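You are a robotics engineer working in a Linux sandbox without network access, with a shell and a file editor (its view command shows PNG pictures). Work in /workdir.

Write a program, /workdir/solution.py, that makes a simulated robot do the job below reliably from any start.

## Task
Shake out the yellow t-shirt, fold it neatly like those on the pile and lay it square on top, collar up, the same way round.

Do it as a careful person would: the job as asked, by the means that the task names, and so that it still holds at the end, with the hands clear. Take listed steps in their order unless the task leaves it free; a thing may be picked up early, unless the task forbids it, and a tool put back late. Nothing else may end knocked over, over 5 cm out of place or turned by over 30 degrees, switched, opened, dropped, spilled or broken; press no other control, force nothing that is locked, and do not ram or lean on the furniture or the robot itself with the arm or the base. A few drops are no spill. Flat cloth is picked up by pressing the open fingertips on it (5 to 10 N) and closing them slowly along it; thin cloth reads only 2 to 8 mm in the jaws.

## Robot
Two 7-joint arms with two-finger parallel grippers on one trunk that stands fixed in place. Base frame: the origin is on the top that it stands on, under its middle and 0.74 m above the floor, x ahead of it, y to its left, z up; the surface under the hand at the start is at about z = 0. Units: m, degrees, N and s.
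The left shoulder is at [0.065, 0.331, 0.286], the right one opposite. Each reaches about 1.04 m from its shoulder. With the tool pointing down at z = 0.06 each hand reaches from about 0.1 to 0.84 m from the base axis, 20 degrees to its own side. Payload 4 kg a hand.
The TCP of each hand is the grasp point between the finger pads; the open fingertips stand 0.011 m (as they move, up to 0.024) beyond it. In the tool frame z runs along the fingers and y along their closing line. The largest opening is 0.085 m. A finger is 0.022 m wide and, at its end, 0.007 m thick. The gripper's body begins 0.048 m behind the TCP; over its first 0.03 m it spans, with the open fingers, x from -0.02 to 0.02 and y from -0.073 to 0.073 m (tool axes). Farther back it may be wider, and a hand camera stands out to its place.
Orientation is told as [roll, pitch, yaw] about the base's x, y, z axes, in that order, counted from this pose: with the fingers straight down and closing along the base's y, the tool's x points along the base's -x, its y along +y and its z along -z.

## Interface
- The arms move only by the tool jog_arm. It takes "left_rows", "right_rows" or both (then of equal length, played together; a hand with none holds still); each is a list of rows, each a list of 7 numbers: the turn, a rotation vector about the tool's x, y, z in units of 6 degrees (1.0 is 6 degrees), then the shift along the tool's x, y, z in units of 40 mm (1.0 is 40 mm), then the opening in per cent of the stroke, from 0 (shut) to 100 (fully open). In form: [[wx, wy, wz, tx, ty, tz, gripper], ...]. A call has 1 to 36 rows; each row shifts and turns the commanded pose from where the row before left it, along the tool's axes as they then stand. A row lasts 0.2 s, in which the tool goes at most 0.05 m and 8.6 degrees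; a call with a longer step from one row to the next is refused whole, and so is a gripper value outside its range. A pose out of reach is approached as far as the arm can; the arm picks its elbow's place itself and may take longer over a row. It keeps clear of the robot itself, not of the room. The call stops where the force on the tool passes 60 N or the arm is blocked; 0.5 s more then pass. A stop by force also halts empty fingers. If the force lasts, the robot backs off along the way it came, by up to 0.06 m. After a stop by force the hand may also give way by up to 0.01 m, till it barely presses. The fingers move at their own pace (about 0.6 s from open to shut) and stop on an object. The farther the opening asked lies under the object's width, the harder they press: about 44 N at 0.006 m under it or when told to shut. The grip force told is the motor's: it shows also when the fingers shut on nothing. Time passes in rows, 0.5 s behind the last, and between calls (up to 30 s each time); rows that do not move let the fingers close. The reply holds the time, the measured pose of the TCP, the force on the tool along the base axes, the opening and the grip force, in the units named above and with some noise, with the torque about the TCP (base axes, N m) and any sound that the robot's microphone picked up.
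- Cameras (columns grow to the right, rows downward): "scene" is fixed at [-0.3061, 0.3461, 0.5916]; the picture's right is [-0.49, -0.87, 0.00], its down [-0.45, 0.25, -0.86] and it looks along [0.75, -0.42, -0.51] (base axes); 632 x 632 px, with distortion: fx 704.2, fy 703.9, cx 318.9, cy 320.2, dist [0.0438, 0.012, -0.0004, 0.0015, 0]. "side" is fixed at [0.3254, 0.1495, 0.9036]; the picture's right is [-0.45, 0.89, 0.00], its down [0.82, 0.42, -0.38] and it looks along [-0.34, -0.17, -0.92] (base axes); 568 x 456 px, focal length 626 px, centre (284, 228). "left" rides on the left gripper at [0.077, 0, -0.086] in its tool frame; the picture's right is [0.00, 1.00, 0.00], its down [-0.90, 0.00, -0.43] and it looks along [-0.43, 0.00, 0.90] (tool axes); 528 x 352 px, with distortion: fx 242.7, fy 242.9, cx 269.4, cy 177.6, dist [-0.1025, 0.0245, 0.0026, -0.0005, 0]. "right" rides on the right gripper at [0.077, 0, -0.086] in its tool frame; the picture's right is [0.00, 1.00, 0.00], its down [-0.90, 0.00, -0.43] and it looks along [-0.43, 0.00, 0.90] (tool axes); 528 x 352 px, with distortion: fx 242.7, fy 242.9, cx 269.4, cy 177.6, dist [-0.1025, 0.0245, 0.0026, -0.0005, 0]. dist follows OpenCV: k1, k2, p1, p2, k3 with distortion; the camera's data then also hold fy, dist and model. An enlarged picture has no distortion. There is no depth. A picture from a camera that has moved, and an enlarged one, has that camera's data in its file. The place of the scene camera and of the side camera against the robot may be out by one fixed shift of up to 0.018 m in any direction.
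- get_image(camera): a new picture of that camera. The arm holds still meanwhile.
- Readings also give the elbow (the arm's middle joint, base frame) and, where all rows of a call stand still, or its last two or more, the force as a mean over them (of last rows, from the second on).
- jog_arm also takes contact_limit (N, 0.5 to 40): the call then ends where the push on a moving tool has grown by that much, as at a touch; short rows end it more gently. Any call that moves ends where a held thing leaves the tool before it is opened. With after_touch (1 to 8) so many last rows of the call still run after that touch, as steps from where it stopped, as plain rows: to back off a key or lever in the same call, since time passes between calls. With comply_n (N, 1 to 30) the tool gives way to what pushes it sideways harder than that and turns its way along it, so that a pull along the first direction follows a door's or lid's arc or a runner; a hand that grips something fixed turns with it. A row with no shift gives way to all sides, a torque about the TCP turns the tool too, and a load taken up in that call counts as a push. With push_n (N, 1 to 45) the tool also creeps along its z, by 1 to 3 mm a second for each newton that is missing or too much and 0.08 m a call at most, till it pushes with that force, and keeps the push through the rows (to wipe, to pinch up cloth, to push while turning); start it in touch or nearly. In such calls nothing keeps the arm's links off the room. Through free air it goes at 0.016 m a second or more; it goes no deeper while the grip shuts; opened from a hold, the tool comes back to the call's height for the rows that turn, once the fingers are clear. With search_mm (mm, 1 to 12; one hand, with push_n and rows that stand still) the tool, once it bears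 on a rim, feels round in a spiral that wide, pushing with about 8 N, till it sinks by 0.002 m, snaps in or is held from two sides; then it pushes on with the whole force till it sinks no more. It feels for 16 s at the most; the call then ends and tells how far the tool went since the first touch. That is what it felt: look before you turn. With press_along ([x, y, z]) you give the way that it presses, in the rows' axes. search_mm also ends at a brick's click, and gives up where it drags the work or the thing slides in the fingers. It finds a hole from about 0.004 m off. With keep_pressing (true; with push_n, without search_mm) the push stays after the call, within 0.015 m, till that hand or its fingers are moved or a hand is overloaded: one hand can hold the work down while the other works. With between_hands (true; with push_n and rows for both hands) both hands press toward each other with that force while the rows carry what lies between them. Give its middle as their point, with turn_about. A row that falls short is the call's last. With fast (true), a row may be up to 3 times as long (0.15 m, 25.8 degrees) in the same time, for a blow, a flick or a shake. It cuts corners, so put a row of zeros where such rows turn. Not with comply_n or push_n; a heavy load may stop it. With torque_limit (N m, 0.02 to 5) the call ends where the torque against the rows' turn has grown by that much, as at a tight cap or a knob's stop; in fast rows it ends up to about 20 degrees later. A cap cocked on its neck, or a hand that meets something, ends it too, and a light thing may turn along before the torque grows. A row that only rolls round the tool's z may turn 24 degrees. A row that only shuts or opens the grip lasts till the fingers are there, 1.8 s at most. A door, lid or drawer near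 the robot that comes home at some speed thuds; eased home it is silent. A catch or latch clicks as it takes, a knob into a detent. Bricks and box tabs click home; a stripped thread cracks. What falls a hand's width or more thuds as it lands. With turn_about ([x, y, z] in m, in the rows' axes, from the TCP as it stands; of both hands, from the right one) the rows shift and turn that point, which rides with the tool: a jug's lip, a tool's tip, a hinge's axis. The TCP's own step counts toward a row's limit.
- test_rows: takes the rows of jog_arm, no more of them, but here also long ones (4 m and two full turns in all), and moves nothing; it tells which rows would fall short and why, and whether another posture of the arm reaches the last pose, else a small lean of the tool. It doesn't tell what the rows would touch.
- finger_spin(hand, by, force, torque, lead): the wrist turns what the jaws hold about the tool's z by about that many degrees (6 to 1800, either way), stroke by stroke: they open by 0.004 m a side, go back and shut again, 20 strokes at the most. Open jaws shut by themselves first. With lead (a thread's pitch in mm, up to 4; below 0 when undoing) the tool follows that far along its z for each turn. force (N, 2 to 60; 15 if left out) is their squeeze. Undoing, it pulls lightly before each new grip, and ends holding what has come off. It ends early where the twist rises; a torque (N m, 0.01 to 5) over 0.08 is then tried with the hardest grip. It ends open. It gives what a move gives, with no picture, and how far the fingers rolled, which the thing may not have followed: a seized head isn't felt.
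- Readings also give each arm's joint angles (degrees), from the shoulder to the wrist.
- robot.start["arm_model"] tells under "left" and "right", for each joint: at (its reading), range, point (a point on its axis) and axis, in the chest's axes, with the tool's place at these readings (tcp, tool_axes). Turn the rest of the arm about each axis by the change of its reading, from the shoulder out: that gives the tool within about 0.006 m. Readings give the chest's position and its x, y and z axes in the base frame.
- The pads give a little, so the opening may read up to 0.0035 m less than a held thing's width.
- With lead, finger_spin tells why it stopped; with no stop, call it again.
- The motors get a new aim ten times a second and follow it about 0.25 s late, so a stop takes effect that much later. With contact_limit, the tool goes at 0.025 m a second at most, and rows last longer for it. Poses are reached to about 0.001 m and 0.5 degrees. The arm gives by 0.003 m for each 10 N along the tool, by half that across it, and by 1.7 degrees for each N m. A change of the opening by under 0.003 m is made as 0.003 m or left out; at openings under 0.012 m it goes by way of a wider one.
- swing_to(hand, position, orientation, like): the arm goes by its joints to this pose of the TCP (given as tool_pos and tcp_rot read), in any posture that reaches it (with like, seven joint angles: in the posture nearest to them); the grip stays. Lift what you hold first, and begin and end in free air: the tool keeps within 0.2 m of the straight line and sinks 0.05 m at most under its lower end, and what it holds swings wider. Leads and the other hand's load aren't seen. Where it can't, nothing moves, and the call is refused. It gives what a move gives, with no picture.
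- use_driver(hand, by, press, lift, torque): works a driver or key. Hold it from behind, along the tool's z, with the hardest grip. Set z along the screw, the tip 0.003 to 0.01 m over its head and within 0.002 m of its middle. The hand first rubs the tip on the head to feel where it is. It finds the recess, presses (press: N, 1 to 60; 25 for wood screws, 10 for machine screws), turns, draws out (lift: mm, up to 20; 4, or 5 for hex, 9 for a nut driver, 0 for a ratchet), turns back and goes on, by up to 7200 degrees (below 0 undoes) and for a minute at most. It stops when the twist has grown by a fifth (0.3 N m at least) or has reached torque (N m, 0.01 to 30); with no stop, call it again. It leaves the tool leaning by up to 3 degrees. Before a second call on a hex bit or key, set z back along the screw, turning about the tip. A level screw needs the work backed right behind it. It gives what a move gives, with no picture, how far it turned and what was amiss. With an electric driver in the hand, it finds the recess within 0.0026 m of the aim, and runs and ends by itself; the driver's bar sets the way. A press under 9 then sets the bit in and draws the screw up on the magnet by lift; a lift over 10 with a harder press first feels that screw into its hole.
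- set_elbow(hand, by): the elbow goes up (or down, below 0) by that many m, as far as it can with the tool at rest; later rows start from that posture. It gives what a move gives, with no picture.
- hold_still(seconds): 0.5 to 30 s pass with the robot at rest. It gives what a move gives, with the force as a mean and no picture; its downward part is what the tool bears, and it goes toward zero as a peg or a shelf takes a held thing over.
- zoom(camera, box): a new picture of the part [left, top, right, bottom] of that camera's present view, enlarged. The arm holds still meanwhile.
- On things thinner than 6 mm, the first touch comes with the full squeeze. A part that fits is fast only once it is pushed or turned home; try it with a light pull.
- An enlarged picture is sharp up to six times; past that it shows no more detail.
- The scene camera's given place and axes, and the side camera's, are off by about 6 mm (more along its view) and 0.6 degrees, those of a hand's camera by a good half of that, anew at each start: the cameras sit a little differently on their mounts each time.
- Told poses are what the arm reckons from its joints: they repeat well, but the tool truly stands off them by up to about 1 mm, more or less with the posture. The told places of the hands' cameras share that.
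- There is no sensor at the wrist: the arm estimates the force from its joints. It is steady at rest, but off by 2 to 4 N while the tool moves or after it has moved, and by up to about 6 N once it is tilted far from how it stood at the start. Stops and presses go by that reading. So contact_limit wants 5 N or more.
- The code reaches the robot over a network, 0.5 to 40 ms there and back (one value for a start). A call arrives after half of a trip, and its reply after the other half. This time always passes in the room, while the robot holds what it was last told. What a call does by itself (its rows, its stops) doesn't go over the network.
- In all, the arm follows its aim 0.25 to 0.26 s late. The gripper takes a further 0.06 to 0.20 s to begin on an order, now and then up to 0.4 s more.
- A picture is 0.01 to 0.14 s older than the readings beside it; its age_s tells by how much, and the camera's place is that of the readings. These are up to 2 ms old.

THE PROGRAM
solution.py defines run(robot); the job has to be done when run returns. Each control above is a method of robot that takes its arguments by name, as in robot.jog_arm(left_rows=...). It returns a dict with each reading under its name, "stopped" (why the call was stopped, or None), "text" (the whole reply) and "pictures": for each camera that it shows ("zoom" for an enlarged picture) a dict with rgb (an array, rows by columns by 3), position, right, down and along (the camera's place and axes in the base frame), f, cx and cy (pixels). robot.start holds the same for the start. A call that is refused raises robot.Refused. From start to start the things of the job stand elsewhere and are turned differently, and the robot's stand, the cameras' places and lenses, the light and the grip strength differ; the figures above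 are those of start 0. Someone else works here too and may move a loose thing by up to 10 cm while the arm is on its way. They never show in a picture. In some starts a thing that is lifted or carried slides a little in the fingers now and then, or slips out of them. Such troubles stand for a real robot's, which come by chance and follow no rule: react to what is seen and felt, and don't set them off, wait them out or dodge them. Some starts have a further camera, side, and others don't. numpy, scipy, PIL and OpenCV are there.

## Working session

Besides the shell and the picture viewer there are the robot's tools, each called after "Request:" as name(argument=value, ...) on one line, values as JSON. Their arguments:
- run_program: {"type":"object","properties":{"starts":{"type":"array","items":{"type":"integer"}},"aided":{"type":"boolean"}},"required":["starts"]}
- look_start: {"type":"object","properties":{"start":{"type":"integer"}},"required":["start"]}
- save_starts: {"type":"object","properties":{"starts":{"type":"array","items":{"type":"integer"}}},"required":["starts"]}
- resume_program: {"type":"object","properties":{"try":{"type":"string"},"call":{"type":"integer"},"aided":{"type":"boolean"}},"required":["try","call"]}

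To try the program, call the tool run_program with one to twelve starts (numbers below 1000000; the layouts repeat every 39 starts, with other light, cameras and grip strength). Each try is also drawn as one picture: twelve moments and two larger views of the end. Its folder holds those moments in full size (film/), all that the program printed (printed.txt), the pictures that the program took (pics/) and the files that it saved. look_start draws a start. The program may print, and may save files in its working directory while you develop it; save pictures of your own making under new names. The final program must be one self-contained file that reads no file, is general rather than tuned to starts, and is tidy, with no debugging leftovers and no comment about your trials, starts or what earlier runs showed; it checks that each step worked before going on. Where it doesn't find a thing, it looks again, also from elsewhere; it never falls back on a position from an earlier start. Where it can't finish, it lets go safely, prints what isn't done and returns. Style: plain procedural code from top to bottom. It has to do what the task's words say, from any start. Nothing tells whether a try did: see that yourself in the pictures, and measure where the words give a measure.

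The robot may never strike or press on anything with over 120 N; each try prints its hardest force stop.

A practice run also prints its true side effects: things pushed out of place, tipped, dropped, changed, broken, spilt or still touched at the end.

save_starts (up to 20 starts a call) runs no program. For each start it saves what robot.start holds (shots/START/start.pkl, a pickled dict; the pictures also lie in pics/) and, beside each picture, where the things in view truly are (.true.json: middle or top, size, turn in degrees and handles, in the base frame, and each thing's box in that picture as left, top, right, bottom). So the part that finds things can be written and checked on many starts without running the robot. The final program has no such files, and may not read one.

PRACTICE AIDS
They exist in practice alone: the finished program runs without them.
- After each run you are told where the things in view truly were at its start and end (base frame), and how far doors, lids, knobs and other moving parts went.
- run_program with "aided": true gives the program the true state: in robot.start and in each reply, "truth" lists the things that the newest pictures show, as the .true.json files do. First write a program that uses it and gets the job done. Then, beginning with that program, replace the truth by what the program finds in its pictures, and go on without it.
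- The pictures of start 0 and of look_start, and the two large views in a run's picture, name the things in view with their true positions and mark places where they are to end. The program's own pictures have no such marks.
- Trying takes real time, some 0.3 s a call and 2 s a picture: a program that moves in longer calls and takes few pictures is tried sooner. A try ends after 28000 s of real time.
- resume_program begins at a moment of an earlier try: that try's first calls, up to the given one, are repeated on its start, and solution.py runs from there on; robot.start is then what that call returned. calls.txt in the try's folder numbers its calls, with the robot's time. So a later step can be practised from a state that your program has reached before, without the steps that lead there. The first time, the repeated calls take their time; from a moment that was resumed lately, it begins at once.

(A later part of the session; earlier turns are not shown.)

View /workdir/v/a.png

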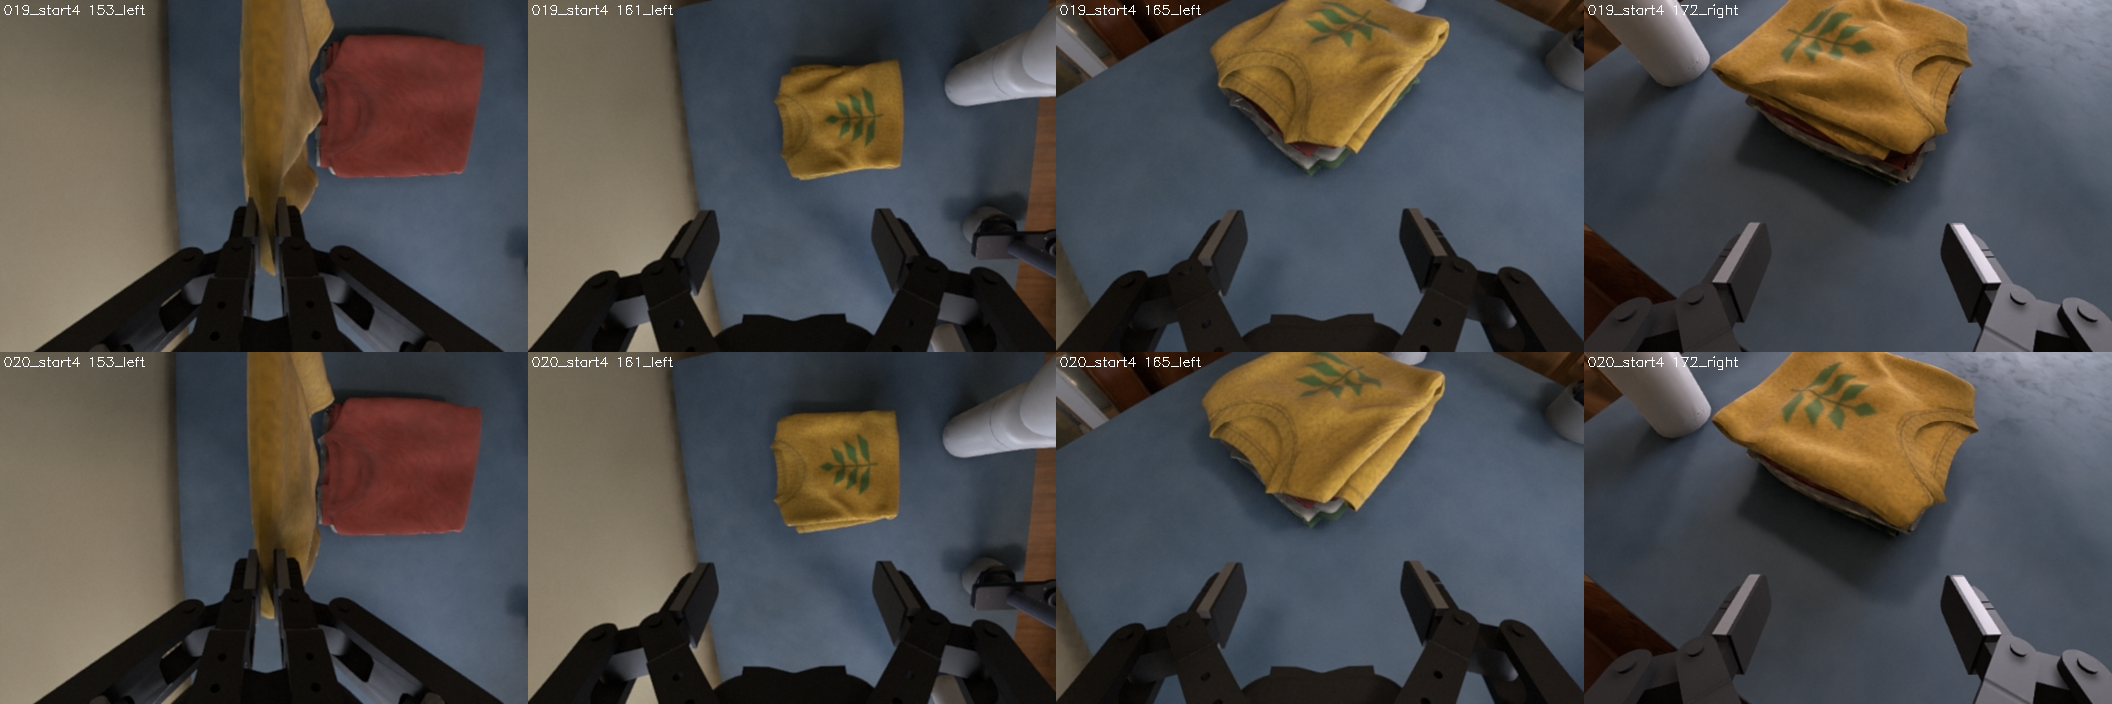

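```bash
cd /workdir && wc -l src/*.py && cat src/10_head.py src/20_arms.py
```

```text
   97 src/10_head.py
  354 src/20_arms.py
  150 src/30_see.py
  165 src/40_room.py
  155 src/50_shirt.py
  271 src/60_handle.py
  187 src/70_fold.py
 1379 total
"""Shake out the yellow t-shirt, fold it like those on the pile and lay it on top.

The shirt is hung up by its far ends and laid down again until its hem shows. Held by the hem it is
shaken and laid on its front. Then both sides and the lower half are folded onto its back, and the
parcel is turned over as it is carried onto the pile. Every step starts from a new look.

A pose is seven numbers: the place of the fingertips (x, y, z), a tilt toward x and y on top of the
lean that the arm needs there, the yaw (degrees) and the opening (per cent). A path is an array of
poses. A cost tells in metres how far a path or a place falls short of the room that it needs.
"""
from itertools import chain, product

import cv2
import numpy as np
from scipy.ndimage import map_coordinates
from scipy.spatial.transform import Rotation

HANDS = ("left", "right")
SIDE = {"left": 1, "right": -1}
OTHER = {"left": "right", "right": "left"}
FOOT = {"left": np.array([0.06, 0.33]), "right": np.array([0.06, -0.33])}
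SHOULDER_Z, UPPER_ARM, FOREARM, HAND_LENGTH = 0.286, 0.421, 0.314, 0.334
STROKE = 0.085
TIME_LIMIT = 2400  # seconds after which nothing new is begun
TOOL_DOWN = np.diag([-1.0, 1.0, -1.0])
POST = (([-0.03, 0, 0.0], [-0.03, 0, 0.08], 0.052), ([0.03, 0, 0.1], [-0.12, 0, 0.1], 0.04),
        ([-0.035, 0, 0.1], [-0.15, 0, 0.85], 0.025))  # the trunk's post: ends and radius of its parts

state = {}  # the robot, its last reply and what is known of the room


class Trouble(Exception):
    """A step did not work as it should."""


# ---------------------------------------------------------------- geometry

def unit(degrees):
    angle = np.radians(degrees)
    return np.stack([np.cos(angle), np.sin(angle)], -1)


def bearing(vector):
    return np.degrees(np.arctan2(vector[..., 1], vector[..., 0]))


def wrapped(degrees):
    return (degrees + 180) % 360 - 180


def length(vector):
    return np.sqrt(np.einsum("...i,...i", vector, vector))


def direction(vector):
    return vector / np.maximum(length(vector), 1e-9)[..., None]


def leftward(vector):
    return np.stack([-vector[..., 1], vector[..., 0]], -1)


def over(value):
    return np.maximum(value, 0.0)


def joined(plane, height):
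    return np.concatenate([plane, np.broadcast_to(height, plane.shape[:-1])[..., None]], -1)


def gap_to_line(point, start, end):
    """Distance from a point to the stretch between start and end."""
    line = np.subtract(end, start)
    share = np.clip(np.sum((point - start) * line, -1) / np.maximum(np.sum(line * line, -1), 1e-9), 0, 1)
    return length(start + share[..., None] * line - point)


def placed(frame, points):
    """Table places of points given as (ahead, left) in a frame (x, y, bearing), or in many frames."""
    ahead, points = unit(frame[..., 2])[..., None, :], np.asarray(points)
    return frame[..., None, :2] + points[..., :1] * ahead + points[..., 1:] * leftward(ahead)


def local(frame, places):
    ahead = unit(frame[2])
    return (places - frame[:2]) @ np.array([ahead, leftward(ahead)]).T


def lattice(*steps):
    return np.stack(np.meshgrid(*steps, indexing="ij"), -1).reshape(-1, len(steps))


def resampled(path, at):
    """A path's poses at these, also fractional, places in it."""
    return np.stack([np.interp(at, np.arange(len(path)), column) for column in path.T], -1)


# ---------------------------------------------------------------- what the arms can do

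def bends(out, up):
    """Shoulder and elbow angles that put the wrist this far out from the shoulder and above it."""
    span = np.clip(np.hypot(out, up), 0.15, UPPER_ARM + FOREARM - 0.001)
    shoulder = np.arctan2(out, up) - np.arccos((UPPER_ARM ** 2 + span ** 2 - FOREARM ** 2) / (2 * UPPER_ARM * span))
    elbow = np.arccos((span ** 2 - UPPER_ARM ** 2 - FOREARM ** 2) / (2 * UPPER_ARM * FOREARM))
    return np.degrees(shoulder), np.degrees(elbow)


def limits(span, bend):
    """Cost of this span from shoulder to wrist and this bend of the wrist."""
    return over(span - 0.724) + over(0.26 - span) + 0.004 * over(bend - 108)


def posture(reach, height, lean):
    """Shoulder, elbow and wrist angles of an arm in one upright plane, and the cost of its joint limits."""
    out = reach - HAND_LENGTH * np.sin(np.radians(lean))
    up = height + HAND_LENGTH * np.cos(np.radians(lean)) - SHOULDER_Z
    shoulder, elbow = bends(out, up)
    wrist = 180 - lean - shoulder - elbow
    return shoulder, elbow, wrist, limits(np.hypot(out, up), wrist)


def lean_table():
    """The least outward lean of the tool for each centimetre of reach and height."""
    leans = np.arange(-50.0, 90.0)
    cost = posture(np.arange(130)[:, None, None] / 100, np.arange(90)[:, None] / 100, leans)[3]
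    return leans[np.argmin(cost + 1e-4 * np.abs(leans), -1)]


LEAN_TABLE = lean_table()
HAND_BALLS = np.array([[0.25, 0, 0, 0.048], [0.19, 0.05, 0, 0.045], [0.11, 0.06, 0, 0.035], [0.18, 0, 0.02, 0.048],
                       [0.18, 0, -0.02, 0.048], [0.1, 0, 0.03, 0.04], [0.1, 0, -0.03, 0.04],
                       [0.02, 0, 0, 0.025]])  # behind the fingertips, toward the camera, along the jaws; radius
BALL_RADII = np.r_[0.05, 0.05, 0.05, 0.055, 0.047, 0.047, 0.05, HAND_BALLS[:, 3]]
WANDER = np.r_[0.01, 0.015, 0.025, 0.035, 0.025, 0.015, 0.01, np.zeros(8)]  # more room, as the arm picks its elbow's place


def lean_of(hand, path):
    """The tool's whole lean toward x and y."""
    out = path[..., :2] - FOOT[hand]
    cells = np.reshape([length(out), path[..., 2]], (2, -1)) * 100
    lean = map_coordinates(LEAN_TABLE, cells, order=1, mode="nearest").reshape(path.shape[:-1])
    return lean[..., None] * direction(out) + path[..., 3:5]


def twist_of(hand, path):
    """How far the yaw lies from the middle of the last joint's range."""
    return path[..., 5] - bearing(path[..., :2] - FOOT[hand]) - 180 * SIDE[hand]


def along_jaws(path, lean):
    """The part of a lean that would lift one finger off the table, for the poses that touch it."""
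    jaws = unit(path[..., 5] + 90)
    return np.sum(lean * jaws, -1, keepdims=True) * jaws * (path[..., 2:3] < 0.01)


def levelled(hand, path):
    """The path with the arm's own lean taken out of the slope between the fingertips."""
    return path - np.insert(np.zeros(path.shape[:-1] + (5,)), [3, 3], along_jaws(path, lean_of(hand, path) - path[..., 3:5]), -1)


def tool_axes(hand, path):
    tip = Rotation.from_rotvec(joined(-leftward(lean_of(hand, path)), 0.0), degrees=True)
    return (tip * Rotation.from_rotvec(path[:, 5:6] * [0, 0, 1], degrees=True)).as_matrix() @ TOOL_DOWN


def fingertips(opening):
    """How far the fingertips stand beyond the TCP."""
    return np.interp(opening, [0, 20, 40, 60, 80, 100], [0.024, 0.025, 0.024, 0.021, 0.017, 0.011])


def poses(places, height, jaws, opening=0.0, slope=0.0):
    """Poses over these places with the jaws closing along this bearing and the fingers tilted toward it by slope."""
    tilt = np.asarray(slope)[..., None] * unit(jaws)
    return np.stack(np.broadcast_arrays(places[..., 0], places[..., 1], height, tilt[..., 0], tilt[..., 1], jaws - 90.0, opening), -1)


def polar_poses(hand, azimuth, reach, height, twist, opening=0.0):
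    places = FOOT[hand] + np.asarray(reach)[..., None] * unit(azimuth)
    return poses(places, height, azimuth + 180 * SIDE[hand] + twist + 90, opening)


def arm_balls(hand, path):
    """Middles of balls that fill the arm, from the shoulder to the fingertips, cameras included."""
    tip, lean = path[..., :3], np.radians(lean_of(hand, path))
    back = joined(-direction(lean) * np.sin(length(lean))[..., None], np.cos(length(lean)))
    shoulder, wrist = joined(FOOT[hand], SHOULDER_Z), tip + HAND_LENGTH * back
    out = wrist[..., :2] - FOOT[hand]
    angle = np.radians(bends(length(out), wrist[..., 2] - SHOULDER_Z)[0])
    upper = UPPER_ARM * joined(direction(out) * np.sin(angle)[..., None], np.cos(angle))
    fore, camera, jaws = wrist - shoulder - upper, joined(-unit(path[..., 5]), 0.0), joined(unit(path[..., 5] + 90), 0.0)
    return np.stack([shoulder + upper * share for share in (0, 0.33, 0.67, 1)]
                    + [wrist - fore * share for share in (0.67, 0.33, 0)]
                    + [tip + back * ball[0] + camera * ball[1] + jaws * ball[2] for ball in HAND_BALLS], -2)


def tight(gap):
    """Cost of passing something with this little room."""
    return 5 * over(0.025 - gap) + 0.1 * over(0.09 - gap)


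def strain(hand, path):
    """Cost of each pose of one arm: joint limits, walls, the table's edges, the pile, the post and the arms' feet."""
    balls, twist = arm_balls(hand, path), np.abs(twist_of(hand, path))
    shoulder, elbow, wrist, tip = (balls[..., n, :] for n in (0, 3, 6, -1))
    bend = np.degrees(np.arccos(np.clip(np.sum(direction(wrist - elbow) * direction(tip - wrist), -1), -1, 1)))
    cost = 8 * limits(length(wrist - shoulder), bend) + 0.004 * over(twist - 150) + 1e-5 * twist
    cost += 0.004 * over(np.abs(bearing(wrist - shoulder)) - 168)
    cost += 0.0005 * length(lean_of(hand, path)) * (path[..., 2] < 0.01)
    room = np.concatenate([read_map("wall", balls[..., 2:7, :2]), read_map("edge", balls[..., 7:, :2])], -1)
    cost += tight((room - (BALL_RADII + WANDER)[2:]).min(-1))
    if "pile" in state:
        pile = state["pile"]
        cost += 5 * over(0.055 - beyond_box(pile["frame"], pile["size"], path[..., :2])) * (path[..., 2] < pile["height"])
    feet = tuple((joined(FOOT[arm], 0.0), joined(FOOT[arm], 0.33), 0.05 if arm == hand else 0.07) for arm in HANDS)
    gaps = [gap_to_line(balls[..., 4:, :], start, end) - radius - BALL_RADII[4:] for start, end, radius in POST + feet]
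    return cost + tight(np.min(gaps, (0, -1)))


def clash(left, right):
    """Cost of each pair of poses for the arms coming near each other."""
    gaps = length(arm_balls("left", left)[..., None, :] - arm_balls("right", right)[..., None, :, :])
    radii = BALL_RADII + WANDER
    return tight((gaps - radii[:, None] - radii).min((-1, -2)))


def turnings(paths):
    """For many paths of one or both hands, each way of turning the jaws, and what its poses cost if well tilted."""
    choices = {hand: [] for hand in paths}
    for (hand, path), more in product(paths.items(), (0, 1)):
        halves = np.floor(twist_of(hand, path).mean(-1) / 180)[:, None, None] + more
        way = levelled(hand, path) - halves * [0, 0, 0, 0, 0, 180, 0]
        tilted = np.array([way] * 3)
        tilted[..., 3:5] += np.multiply.outer([0, -9, 9], unit(way[..., 5]))
        choices[hand].append((way, tilted, strain(hand, tilted) + np.reshape([0, 0.003, 0.003], (3, 1, 1))))
    for choice in product(*choices.values()):
        ways, tilted, costs = zip(*choice)
        cost = costs[0] if len(paths) == 1 else (costs[0][:, None] + costs[1] + clash(tilted[0][:, None], tilted[1])).min(0)
        yield dict(zip(paths, ways)), cost.min(0)


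def pose_costs(paths):
    cost = sum(strain(hand, path) for hand, path in paths.items())
    return cost + clash(paths["left"], paths["right"]) if len(paths) == 2 else cost


def eased(paths):
    """The paths with the tools tilted, pose by pose, wherever that gives the arms more room."""
    first, paths, nudges = paths, dict(paths), lattice([0, -3, 3], [0, -3, 3])[:, None]
    for hand in list(paths) * 12:
        tried, tilts = np.array([paths[hand]] * 9), np.pad(paths[hand][:, 3:5], ((1, 1), (0, 0)), "edge")
        tried[..., 3:5] += nudges - along_jaws(paths[hand], nudges)
        change = length(tried[..., 3:5] - tilts[2:]) ** 2 + length(tried[..., 3:5] - tilts[:-2]) ** 2
        cost = pose_costs({**paths, hand: tried}) + 3e-4 * length(tried - first[hand]) + 1e-5 * change
        paths[hand] = tried[cost.argmin(0), np.arange(tried.shape[1])]
    return paths


def share_out(paths):
    """Ways to give one or two paths to the hands."""
    if len(paths) == 1:
        return [{hand: paths[0]} for hand in HANDS]
    return [dict(zip(HANDS, order)) for order in (paths, paths[::-1])]


def job_cost(paths):
    """For many pairs of paths, what the hardest pose costs at the least."""
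    return np.min([cost.max(-1) for way in share_out(paths) for _, cost in turnings(way)], 0)


def easiest(ways, extra=0.0):
    """The number and the paths of the best among ways, each of which has many paths for its hands."""
    def whole(cost):
        return cost.sum(-1) + 4 * cost.max(-1)

    plans = []
    for paths, cost in chain(*map(turnings, ways)):
        totals, extras = np.broadcast_arrays(whole(cost) + extra, extra)
        number = totals.argmin()
        plans.append((totals[number], extras[number], number, {hand: path[number] for hand, path in paths.items()}))
    plans = [(more, number, eased(paths)) for _, more, number, paths in sorted(plans, key=lambda plan: plan[0])[:4]]
    return min(plans, key=lambda plan: plan[0] + whole(pose_costs(plan[2])))[1:]


# ---------------------------------------------------------------- moving

def command(name, **arguments):
    """Give the robot an order and keep its reply; only a touch that was asked for may stop it."""
    try:
        state["reply"] = getattr(state["robot"], name)(**arguments)
    except state["robot"].Refused as refusal:
        raise Trouble(f"the robot refused: {refusal}")
    if state["reply"]["stopped"] and "contact_limit" not in arguments:
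        raise Trouble(f"the arm was stopped: {state['reply']['stopped']}")


def tool_now(hand):
    reply = state["reply"]
    axes = Rotation.from_euler("xyz", reply[hand + "_tcp_rot"], degrees=True).as_matrix() @ TOOL_DOWN
    return np.array(reply[hand + "_tool_pos"]), axes


def where(hand):
    """The pose that a hand has now."""
    place, axes = tool_now(hand)
    pose = np.r_[place + fingertips(state["opening"][hand]) * axes[:, 2], 0, 0, 0, state["opening"][hand]]
    lean = direction(axes[:2, 2]) * np.degrees(np.arccos(np.clip(-axes[2, 2], -1, 1)))
    upright = Rotation.from_rotvec(joined(leftward(lean), 0.0), degrees=True).as_matrix() @ axes
    pose[3:6] = *(lean - lean_of(hand, pose)), bearing(-upright[:2, 0])
    pose[5] -= 360 * np.round((twist_of(hand, pose) + SIDE[hand] * state["reply"][hand + "_joint angles"][6]) / 360)
    return pose


def changed(pose, shift=(0.0, 0.0), height=None, opening=None):
    pose = np.array(pose)
    pose[..., :2] += shift
    pose[..., 2] = pose[..., 2] if height is None else height
    pose[..., 6] = pose[..., 6] if opening is None else opening
    return pose


def in_rows(paths, pace, turn):
    """Poses along the hands' paths that lie one row apart."""
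    fine = {hand: resampled(path, np.linspace(0, len(path) - 1, 121)) for hand, path in paths.items()}
    effort = np.full(120, 1e-9)
    for hand, path in fine.items():
        axes = Rotation.from_matrix(tool_axes(hand, path))
        turned = np.degrees((axes[:-1].inv() * axes[1:]).magnitude())
        effort = np.max([effort, length(np.diff(path[:, :3], axis=0)) / pace, turned / turn], 0)
    spent = np.r_[0, effort.cumsum()]
    at = np.interp(np.linspace(0, spent[-1], int(np.ceil(spent[-1])) + 1)[1:], spent, np.arange(121))
    return {hand: resampled(path, at) for hand, path in fine.items()}


def move(*steps, pace=0.045, **options):
    """Take the hands through the steps, each of which holds a pose or a path for each moving hand."""
    paths = {hand: where(hand)[None] for hand in steps[0]}
    for step in steps:
        legs = {hand: np.vstack([paths[hand][-1], step[hand]]) for hand in paths}
        for hand, leg in in_rows(legs, pace, 24 if options.get("fast") else 8).items():
            paths[hand] = np.vstack([paths[hand], leg])
    rows = {}
    for hand, path in paths.items():
        axes = tool_axes(hand, path)
        places = path[:, :3] - fingertips(path[:, 6:]) * axes[:, :, 2]
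        before = Rotation.from_matrix(axes[:-1]).inv()
        turns = (before * Rotation.from_matrix(axes[1:])).as_rotvec(degrees=True) / 6
        rows[hand] = np.c_[turns, before.apply(np.diff(places, axis=0)) / 0.04, np.clip(path[1:, 6], 0, 100)]
    count = len(path) - 1
    for part in np.array_split(np.arange(count), 1 if options else (count + 17) // 18):
        state["opening"].update({hand: rows[hand][part[-1], 6] for hand in rows})
        command("jog_arm", **{hand + "_rows": rows[hand][part].tolist() for hand in rows}, **options)
        for hand, path in {} if options else paths.items():
            keep_on_course(hand, path[part[-1] + 1])


def keep_on_course(hand, goal):
    """Check that a hand has got to its goal; in free air, set right an arm that has twisted or fallen short."""
    angles = np.abs(wrapped(np.array(state["reply"][hand + "_joint angles"])))
    if goal[2] > ground(goal[:2]) + 0.09 and (max(angles[2], angles[4] / 3) > 15 or length(where(hand)[:3] - goal[:3]) > 0.01):
        try:
            swing(hand, goal)
        except Trouble:
            if state["reply"]["stopped"]:
                raise
    if length(where(hand)[:3] - goal[:3]) > 0.03:
        raise Trouble(f"the {hand} hand did not get to its place")


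def swing(hand, pose):
    """Go to a pose by the joints, so that the arm ends in its plain, upright posture."""
    axes, out = tool_axes(hand, pose[None])[0], pose[:2] - FOOT[hand]
    shoulder, elbow, wrist, _ = posture(length(out), pose[2], lean_of(hand, pose) @ direction(out))
    angles = [-SIDE[hand] * bearing(out), shoulder, 0, elbow, 0, wrist, -SIDE[hand] * twist_of(hand, pose)]
    command("swing_to", hand=hand, position=(pose[:3] - fingertips(state["opening"][hand]) * axes[:, 2]).tolist(),
            orientation=Rotation.from_matrix(axes @ TOOL_DOWN).as_euler("xyz", degrees=True).tolist(),
            like=[float(angle) for angle in angles])


def arcs(hand, start, goal, clear):
    """Ways round the arm's foot from pose to pose, more or less drawn in and above the height clear."""
    ends, share = np.array([start, goal]), np.linspace(0, 1, 21)
    out = ends[:, :2] - FOOT[hand]
    azimuth, reach, twist = (np.interp(share, [0, 1], part) for part in (bearing(out), length(out), twist_of(hand, ends)))
    ways, middle = [], np.minimum(4 * np.minimum(share, 1 - share), 1)
    for pull, rise in ((0, 0), (0.08, 0), (0.2, 0), (0.5, 0.45)):
        way = resampled(ends, share)
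        drawn = np.maximum(reach - pull * middle, np.minimum(reach, 0.16 if rise else 0.22))
        way[:, [0, 1, 5]] = polar_poses(hand, azimuth, drawn, 0.0, twist)[:, [0, 1, 5]]
        way[:, 2] = np.maximum(way[:, 2], np.maximum(clear, rise * middle))
        ways.append((way, 0.02 * pull))
    return ways


def route(starts, goals, clear):
    """The cost and the paths of the best way for both hands, going together or one after the other."""
    steps = np.arange(41)
    timings = ((steps / 2, steps / 2, 0.0), (steps, steps - 20, 0.003), (steps - 20, steps, 0.003))
    lefts, rights, costs = [], [], []
    for (left, left_cost), (right, right_cost), (left_at, right_at, delay) in product(
            *(arcs(hand, starts[hand], goals[hand], clear) for hand in HANDS), timings):
        lefts.append(resampled(left, left_at))
        rights.append(resampled(right, right_at))
        costs.append(left_cost + right_cost + delay)
    lefts, rights = np.array(lefts), np.array(rights)
    along = strain("left", lefts) + strain("right", rights) + clash(lefts, rights)
    costs = costs + along.max(-1) - along[:, [0, -1]].max(-1)
    best = costs.argmin()
    return costs[best], {"left": np.vstack([lefts[best], goals["left"]]), "right": np.vstack([rights[best], goals["right"]])}


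def rests(hand, twist, opening):
    """Poses all round an arm's foot at which it may wait."""
    azimuth, reach, height = lattice(np.arange(-165, 166, 15), [0.2, 0.3, 0.42], [0.25, 0.33, 0.42]).T
    return polar_poses(hand, azimuth, reach, height, np.clip(twist, -140, 140), opening)


def drawn_in(hand, pose, clear):
    """A pose near the arm's foot, with the twist and the opening of the one given."""
    waits = rests(hand, twist_of(hand, pose), pose[6])
    return waits[np.argmin(strain(hand, waits) + 0.3 * length(waits[:, :2] - FOOT[hand] - [0.1, 0]) + over(clear - waits[:, 2]))]


def travel(goals, clear):
    """Take both hands to their goals through free air, if need be by way of a place where both are drawn in."""
    starts = {hand: where(hand) for hand in HANDS}
    cost, paths = route(starts, goals, clear)
    plans = [(cost, [paths])]
    for ends in (starts, goals) if cost > 0.04 else ():
        drawn = {hand: drawn_in(hand, changed(ends[hand], opening=goals[hand][6]), clear) for hand in HANDS}
        costs, legs = zip(route(starts, drawn, clear), route(drawn, goals, clear))
        plans.append((sum(costs) + over(pose_costs(drawn) - max(pose_costs(starts), pose_costs(goals))), legs))
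    for paths in min(plans, key=lambda plan: plan[0])[1]:
        move({hand: path[0] for hand, path in paths.items()}, paths)


def out_of_the_way(hand, path):
    """Where a hand best waits while the other one follows a path."""
    now = where(hand)
    waits = np.vstack([rests(hand, twist_of(hand, now), now[6]), changed(now, height=max(now[2], 0.25))])
    pair = {hand: waits[:, None], OTHER[hand]: path[None]}
    near = over(0.3 - length(waits[:, None, :2] - path[:, :2]).min(-1))
    cost = strain(hand, waits) + clash(pair["left"], pair["right"]).max(-1) + 0.2 * near
    return waits[np.argmin(cost + 0.02 * length(waits[:, :3] - now[:3]))]


def go_to(paths, clear=0.13):
    """Take the hands to where their paths begin; a hand without one makes room."""
    goals = {hand: paths[hand][0] if hand in paths else out_of_the_way(hand, paths[OTHER[hand]]) for hand in HANDS}
    travel(goals, clear)
```

```bash
cd /workdir && cat src/30_see.py src/40_room.py
```

```text
# ---------------------------------------------------------------- pictures and top views

def project(picture, points):
    """Column, row and depth of base frame points in a picture."""
    offset = points - np.asarray(picture["position"])
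    depth = offset @ np.asarray(picture["along"])
    x = offset @ np.asarray(picture["right"]) / np.maximum(depth, 1e-3)
    y = offset @ np.asarray(picture["down"]) / np.maximum(depth, 1e-3)
    k1, k2, p1, p2, k3 = picture.get("dist", np.zeros(5))
    r2 = np.minimum(x * x + y * y, 3.0)
    gain = 1 + r2 * (k1 + r2 * (k2 + r2 * k3))
    column = picture["cx"] + picture["f"] * (x * gain + 2 * p1 * x * y + p2 * (r2 + 2 * x * x))
    row = picture["cy"] + picture.get("fy", picture["f"]) * (y * gain + p1 * (r2 + 2 * y * y) + 2 * p2 * x * y)
    return np.where(depth > 0.02, column, -1e4), np.where(depth > 0.02, row, -1e4), depth


def arm_points(hand):
    """Foot, shoulder, elbow, wrist, flange and TCP of an arm as it stands."""
    model = state["model"][hand]
    turn, shift, points = np.eye(3), np.array(state["reply"]["chest position"]), []
    for point, axis, at, angle in zip(model["point"], model["axis"], model["at"], state["reply"][hand + "_joint angles"]):
        points.append(turn @ point + shift)
        joint = Rotation.from_rotvec(direction(np.array(axis)) * (angle - at), degrees=True).as_matrix()
        shift, turn = shift + turn @ (point - joint @ point), turn @ joint
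    return np.array([points[0] * [1, 1, 0], points[1], points[3], points[5], points[6], turn @ model["tcp"] + shift])


def with_open_view(picture, hand):
    """A hand camera's picture with, for each pixel, how far it lies from what the robot itself hides."""
    clear = np.ones(picture["rgb"].shape[:2], np.uint8)
    fingers = np.array([[2, 2], [2, 0.2], [0.62, 0.2], [0.5, 0.11], [0.27, 0.11], [0.3, 0.52]])
    fingers = np.vstack([fingers, fingers[::-1] * [-1, 1]])
    cv2.fillPoly(clear, [np.int32(fingers * picture["f"] + [picture["cx"], picture["cy"]])], 0)
    links = list(POST)
    for arm in HANDS:
        points = arm_points(arm)
        links += list(zip(points, points[1:], (0.055, 0.06) if arm == hand else (0.055, 0.06, 0.055, 0.085, 0.095)))
    for start, end, radius in links:
        for column, row, depth in zip(*project(picture, np.linspace(start, end, 24))):
            slant = np.hypot(column - picture["cx"], row - picture["cy"]) / picture["f"]
            if depth > 0.06 and slant < 1.6:
                cv2.circle(clear, (int(column), int(row)), int(picture["f"] * radius / depth * np.hypot(1, slant)), 0, -1)
    return dict(picture, open=cv2.distanceTransform(np.pad(clear, 1), cv2.DIST_L2, 3)[1:-1, 1:-1])


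def snap(hand):
    return with_open_view(state["robot"].get_image(camera=hand)["pictures"][hand], hand)


def grid(frame, half, cell):
    """Table places of a square top view whose columns run ahead and whose rows run to the left in a frame."""
    steps = (np.arange(round(2 * half / cell)) + 0.5) * cell - half
    return placed(np.asarray(frame, float), lattice(steps, steps)[:, ::-1]).reshape(len(steps), len(steps), 2)


def sight(picture, places, height):
    """Column and row of the places in a picture, and how well it shows them: 1 from straight above, 0 not at all."""
    points = joined(places, height)
    column, row, _ = (part.astype(np.float32) for part in project(picture, points))
    steep = (picture["position"][2] - height) / length(points - picture["position"])
    return column, row, np.minimum(cv2.remap(picture["open"], column, row, cv2.INTER_NEAREST) / 8, 1) * steep ** 2


def top_view(pictures, places, height):
    """Colours of the places at this height, each from the picture that shows it best, and how well that is."""
    colours, best = np.zeros(places.shape[:2] + (3,), np.uint8), np.zeros(places.shape[:2])
    for picture in pictures:
        column, row, worth = sight(picture, places, height)
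        colours[worth > best] = cv2.remap(picture["rgb"], column, row, cv2.INTER_LINEAR)[worth > best]
        best = np.maximum(best, worth)
    return colours, best


def viewpoint(places, had, height):
    """The hand and the pose that add most to how well the places have been seen."""
    plans = []
    for hand in HANDS:
        views = lattice(np.arange(-165, 166, 7.5), np.arange(0.2, 0.7, 0.06), [height], np.arange(-140, 141, 35))
        views = polar_poses(hand, *views.T, 100.0)
        axes = tool_axes(hand, views)
        rays = joined(places, 0.0) - (views[:, :3] + axes @ [0.077, 0, -0.097])[:, None]
        right, down, along = np.einsum("npi,nij,kj->knp", rays, axes, [[0, 1, 0], [-0.9, 0, -0.43], [-0.43, 0, 0.9]])
        shown = (np.abs(right) < 0.95 * along) & (down > -0.66 * along) & (down < 0.06 * along)
        gain = over(shown * direction(rays)[..., 2] ** 2 - had).mean(-1)
        away = length(views[:, :3] - where(hand)[:3]) + np.abs(views[:, 5] - where(hand)[5]) / 300
        worth = gain * (1 - 0.1 * away) - 5 * strain(hand, views)
        plans.append((worth.max(), hand, views[worth.argmax()]))
    return max(plans, key=lambda plan: plan[0])[1:]


def cover(places, pictures=(), enough=0.6, height=0.46):
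    """Add pictures from above until they show all these places well, or no better ones can be had."""
    pictures, places = list(pictures), places[::len(places) // 150 + 1]
    had = top_view(pictures, places[None], 0.0)[1][0]
    for _ in range(4):
        missing = np.sum(had < enough)
        if missing <= 0.01 * len(places):
            break
        hand, view = viewpoint(places, np.where(had < enough, had, 0.3 + 0.7 * had), height)
        go_to({hand: view[None]})
        pictures.append(snap(hand))
        before, had = had, top_view(pictures, places[None], 0.0)[1][0]
        if np.sum((had - before)[before < enough]) < 0.03 * missing:
            break
    return pictures


def tints(colours):
    """Shares of red, green and blue in each cell's light."""
    smooth = cv2.GaussianBlur(colours.astype(np.float32), (3, 3), 0) + 1.0
    return np.moveaxis(smooth / smooth.sum(-1, keepdims=True), -1, 0)


def is_yellow(colours, bluest=0.17):
    red, green, blue = tints(colours)
    return (blue < bluest) & (green > 0.55 * red) & (green < 1.15 * red) & (colours.max(-1) > 20)


def is_red(colours):
    red, green, blue = tints(colours)
    return (red > 0.43) & (green < 0.68 * red) & (blue > 0.55 * green) & (colours.max(-1) > 15)


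def morph(mask, operation, size):
    return cv2.morphologyEx(mask.astype(np.uint8), operation, cv2.getStructuringElement(cv2.MORPH_ELLIPSE, (size, size))) > 0


def outline_of(mask):
    """Columns and rows round the largest patch of a mask, anticlockwise as seen from above."""
    outlines = cv2.findContours(mask.astype(np.uint8), cv2.RETR_EXTERNAL, cv2.CHAIN_APPROX_NONE)[0]
    return max(outlines, key=cv2.contourArea)[::-1, 0] if outlines else np.zeros((1, 2), np.int32)


def filled(outline, shape):
    return cv2.fillPoly(np.zeros(shape, np.uint8), [np.int32(outline)], 1) > 0


def depth_inside(mask, cell):
    """Distance to a mask's outline: above zero inside it, below zero outside."""
    mask = mask.astype(np.uint8)
    return (cv2.distanceTransform(mask, cv2.DIST_L2, 5) - cv2.distanceTransform(1 - mask, cv2.DIST_L2, 5)) * cell


def box_round(places, near):
    """Frame and size of the least rectangle round places, with its bearing as near as can be to the one given."""
    turn = near + (cv2.minAreaRect(np.float32(places))[2] - near + 45) % 90 - 45
    inside = local(np.array([0, 0, turn]), places)
    return np.r_[placed(np.array([0, 0, turn]), [(inside.min(0) + inside.max(0)) / 2])[0], turn], np.ptp(inside, axis=0)


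# ---------------------------------------------------------------- the table and the pile

ROOM_HALF, ROOM_CELL, CELL = 1.3, 0.01, 0.002
ROOM = grid([0, 0, 0], ROOM_HALF, ROOM_CELL)
RIM = 0.005  # the outline of a folded shirt lies this far under its top


def read_map(name, places):
    cells = np.clip(((places + ROOM_HALF) / ROOM_CELL).astype(int), 0, len(ROOM) - 1)
    return state[name][cells[..., 1], cells[..., 0]]


def beyond_box(frame, size, places):
    """How far places lie outside a rectangle; below zero inside it."""
    return (np.abs(local(frame, places)) - size / 2).max(-1)


def survey():
    """Pictures all round, from just ahead of the trunk."""
    pictures = [with_open_view(state["reply"]["pictures"][hand], hand) for hand in HANDS]
    for hand in HANDS:
        way = np.sign(twist_of(hand, where(hand)) + 0.01)
        for twist in (120 * way, 0, -120 * way):
            swing(hand, polar_poses(hand, -40 * SIDE[hand], 0.277, 0.43, twist, 100.0))
            pictures.append(snap(hand))
    return pictures


def map_table(pictures):
    """Note how far each place lies from the table's edges, and from those of them that may have a wall."""
    blue_votes, pale_votes, looks = np.zeros((3,) + ROOM.shape[:2])
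    for picture in pictures:
        colours, worth = top_view([picture], ROOM, 0.0)
        red, green, blue = tints(colours)
        seen = (worth > 0) & (colours.max(-1) > 15)
        blue_votes += seen & (blue > red) & (blue > green - 0.02)
        pale_votes += seen & (red > green) & (green > blue) & (red < 0.44)
        looks += seen
    column, row = outline_of(morph(blue_votes > 0.4 * looks, cv2.MORPH_OPEN, 5)).T
    frame, size = box_round(ROOM[row, column], 0.0)
    if size.prod() < 0.4:
        raise Trouble("the table was not found")
    state["edge"], state["wall"] = -beyond_box(frame, size, ROOM), np.ones(looks.shape)
    for axis, sign in product((0, 1), (1, -1)):
        beyond = sign * local(frame, ROOM)[..., axis] - size[axis] / 2
        strip = (beyond > 0.05) & (beyond < 0.3) & (np.abs(local(frame, ROOM)[..., 1 - axis]) < size[1 - axis] / 2)
        if looks[strip].sum() < 20 or pale_votes[strip].sum() > 0.35 * looks[strip].sum():
            state["wall"] = np.minimum(state["wall"], -beyond)
    state["unseen"] = (looks == 0) & (state["edge"] > -0.15)
    state["free"] = np.min([state["edge"]] + [length(ROOM - foot) - 0.05 for foot in FOOT.values()]
                           + [gap_to_line(ROOM, np.array([0.0, 0.0]), np.array([-0.1, 0.0])) - 0.05], 0)


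def pile_top(pictures, places, height):
    colours, worth = top_view(pictures, places, height)
    return is_red(colours) & (worth > 0) & (read_map("edge", places) > 0.02), worth > 0


def spot_pile(pictures):
    """Rough middle of what shows of the pile, or None."""
    top = np.any([pile_top([picture], ROOM, 0.05)[0] for picture in pictures], 0)
    top = filled(outline_of(morph(top, cv2.MORPH_OPEN, 3)), top.shape)
    return ROOM[top].mean(0) if top.sum() * ROOM_CELL ** 2 > 0.002 else None


def height_from_two(pictures, places, find):
    """The height at which a patch looks most alike in the two pictures that show it from the farthest apart."""
    showing = [picture for picture in pictures if find([picture], places, 0.05)[0].mean() > 0.06]
    pairs = list(product(showing, showing))
    pair = max(pairs, key=lambda two: length(np.subtract(two[0]["position"], two[1]["position"])[:2]), default=None)
    if pair is None or length(np.subtract(pair[0]["position"], pair[1]["position"])[:2]) < 0.1:
        return None
    heights, unlike = np.arange(0.01, 0.2, 0.003), []
    for height in heights:
        (one, one_seen), (two, two_seen) = (find([picture], places, height) for picture in pair)
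        both = one_seen & two_seen
        unlike.append(((one ^ two) & both).sum() / (((one | two) & both).sum() + 1))
    return heights[np.argmin(unlike)]


def creases(colours, is_cloth, near, far):
    """How much darker each cell of the cloth, blurred over near cells, is than the cloth over far cells around it."""
    light, cloth = np.log(colours.sum(-1) + 9.0), morph(is_cloth(colours), cv2.MORPH_ERODE, 7) * 1.0
    near, far = (cv2.GaussianBlur(light * cloth, (0, 0), blur) / (cv2.GaussianBlur(cloth, (0, 0), blur) + 1e-6) for blur in (near, far))
    return (far - near) * cloth


def collar_mark(pictures, frame, reach, height, is_cloth):
    """How dark a neckline runs inside the end of a folded shirt that lies this far ahead in the frame."""
    dark = np.clip(creases(top_view(pictures, grid(frame, 0.16, CELL), height)[0], is_cloth, 1.5, 3), -0.04, 0.04)
    middles = lattice(reach + np.arange(-0.03, 0.012, CELL), np.arange(-0.014, 0.015, CELL))
    necklines = (middles[:, None] - 0.05 * unit(np.linspace(-60, 60, 40)) + 0.16) / CELL
    return map_coordinates(dark, [necklines[..., 1], necklines[..., 0]], order=1).mean(-1).max()


def measure_pile(pictures, middle):
    """Frame (ahead is the collar), size and height of the pile's top, or None if the pictures leave doubt."""
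    places = grid([*middle, 0], 0.25, 2 * CELL)
    height = state["pile"]["height"] if "pile" in state else height_from_two(pictures, places, pile_top)
    if height is None:
        return None
    places = grid([*middle, 0], 0.25, CELL)
    top, seen = pile_top(pictures, places, height)
    outline = outline_of(morph(top, cv2.MORPH_OPEN, 7))
    frame, size = box_round(places[outline[:, 1], outline[:, 0]], 0.0)
    if size.min() < 0.15 or size.max() > 0.32 or seen[beyond_box(frame, size, places) < 0.01].mean() < 0.98:
        return None
    ends = [np.r_[frame[:2], wrapped(frame[2] + 90 * size.argmax() + turn)] for turn in (0, 180)]
    marks = [collar_mark(pictures, end, size.max() / 2, height, is_red) for end in ends]
    if np.ptp(size) < 0.008 or max(marks) < 1.3 * min(marks):
        return None
    return {"frame": ends[np.argmax(marks)], "size": np.sort(size)[::-1], "height": height}


def find_pile(earlier):
    """Look at the pile from close by, searching for it as long as it doesn't show."""
    pictures, middle = [], state["pile"]["frame"][:2] if "pile" in state else spot_pile(earlier)
    for attempt in range(5):
        if middle is None:
            pictures = cover(ROOM[state["unseen"] | (state["edge"] > 0) & ("pile" in state)], pictures, 0.2)
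        else:
            places = ROOM[length(ROOM - middle) < 0.17]
            pictures = cover(places, [], 0.7, 0.42 - 0.04 * attempt) + pictures[-2:]
        if "pile" not in state:
            earlier = earlier + pictures
            map_table(earlier)
        middle = spot_pile(pictures)
        pile = None if middle is None else measure_pile(earlier + pictures, middle)
        if pile:
            state["pile"] = pile
            return
    raise Trouble("the pile and its collar were not made out")


def feel_pile():
    """Touch the top of the pile to learn its height."""
    pile = state["pile"]
    above = poses(pile["frame"][:2], pile["height"] + 0.035, np.arange(0.0, 180.0, 15.0)[:, None])
    (hand, (pose,)), = easiest(share_out([above]))[1].items()
    go_to({hand: changed(pose, height=pose[2] + 0.08)[None]})
    move({hand: pose})
    move({hand: changed(pose, height=0.015)}, contact_limit=6)
    if state["reply"]["stopped"]:
        pile["height"] = where(hand)[2] - RIM
    move({hand: changed(pose, height=pose[2] + 0.08)})


def cramped(places):
    """How far these places fall short of the room that cloth needs on the table."""
    pile = state["pile"]
    return over(0.015 - np.minimum(read_map("free", places), beyond_box(pile["frame"], pile["size"] + 0.02, places)))


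def clutter(places):
    """Cost of laying cloth on these places, summed over the last axis."""
    short = cramped(places)
    return (short + 5 * over(short - 0.015) + 20 * over(short - 0.03)).sum(-1)


def ground(place):
    """Height of what cloth lies on at a place."""
    pile = state.get("pile")
    return pile["height"] + RIM + 0.003 if pile and beyond_box(pile["frame"], pile["size"], place) < 0.02 else 0.0
```

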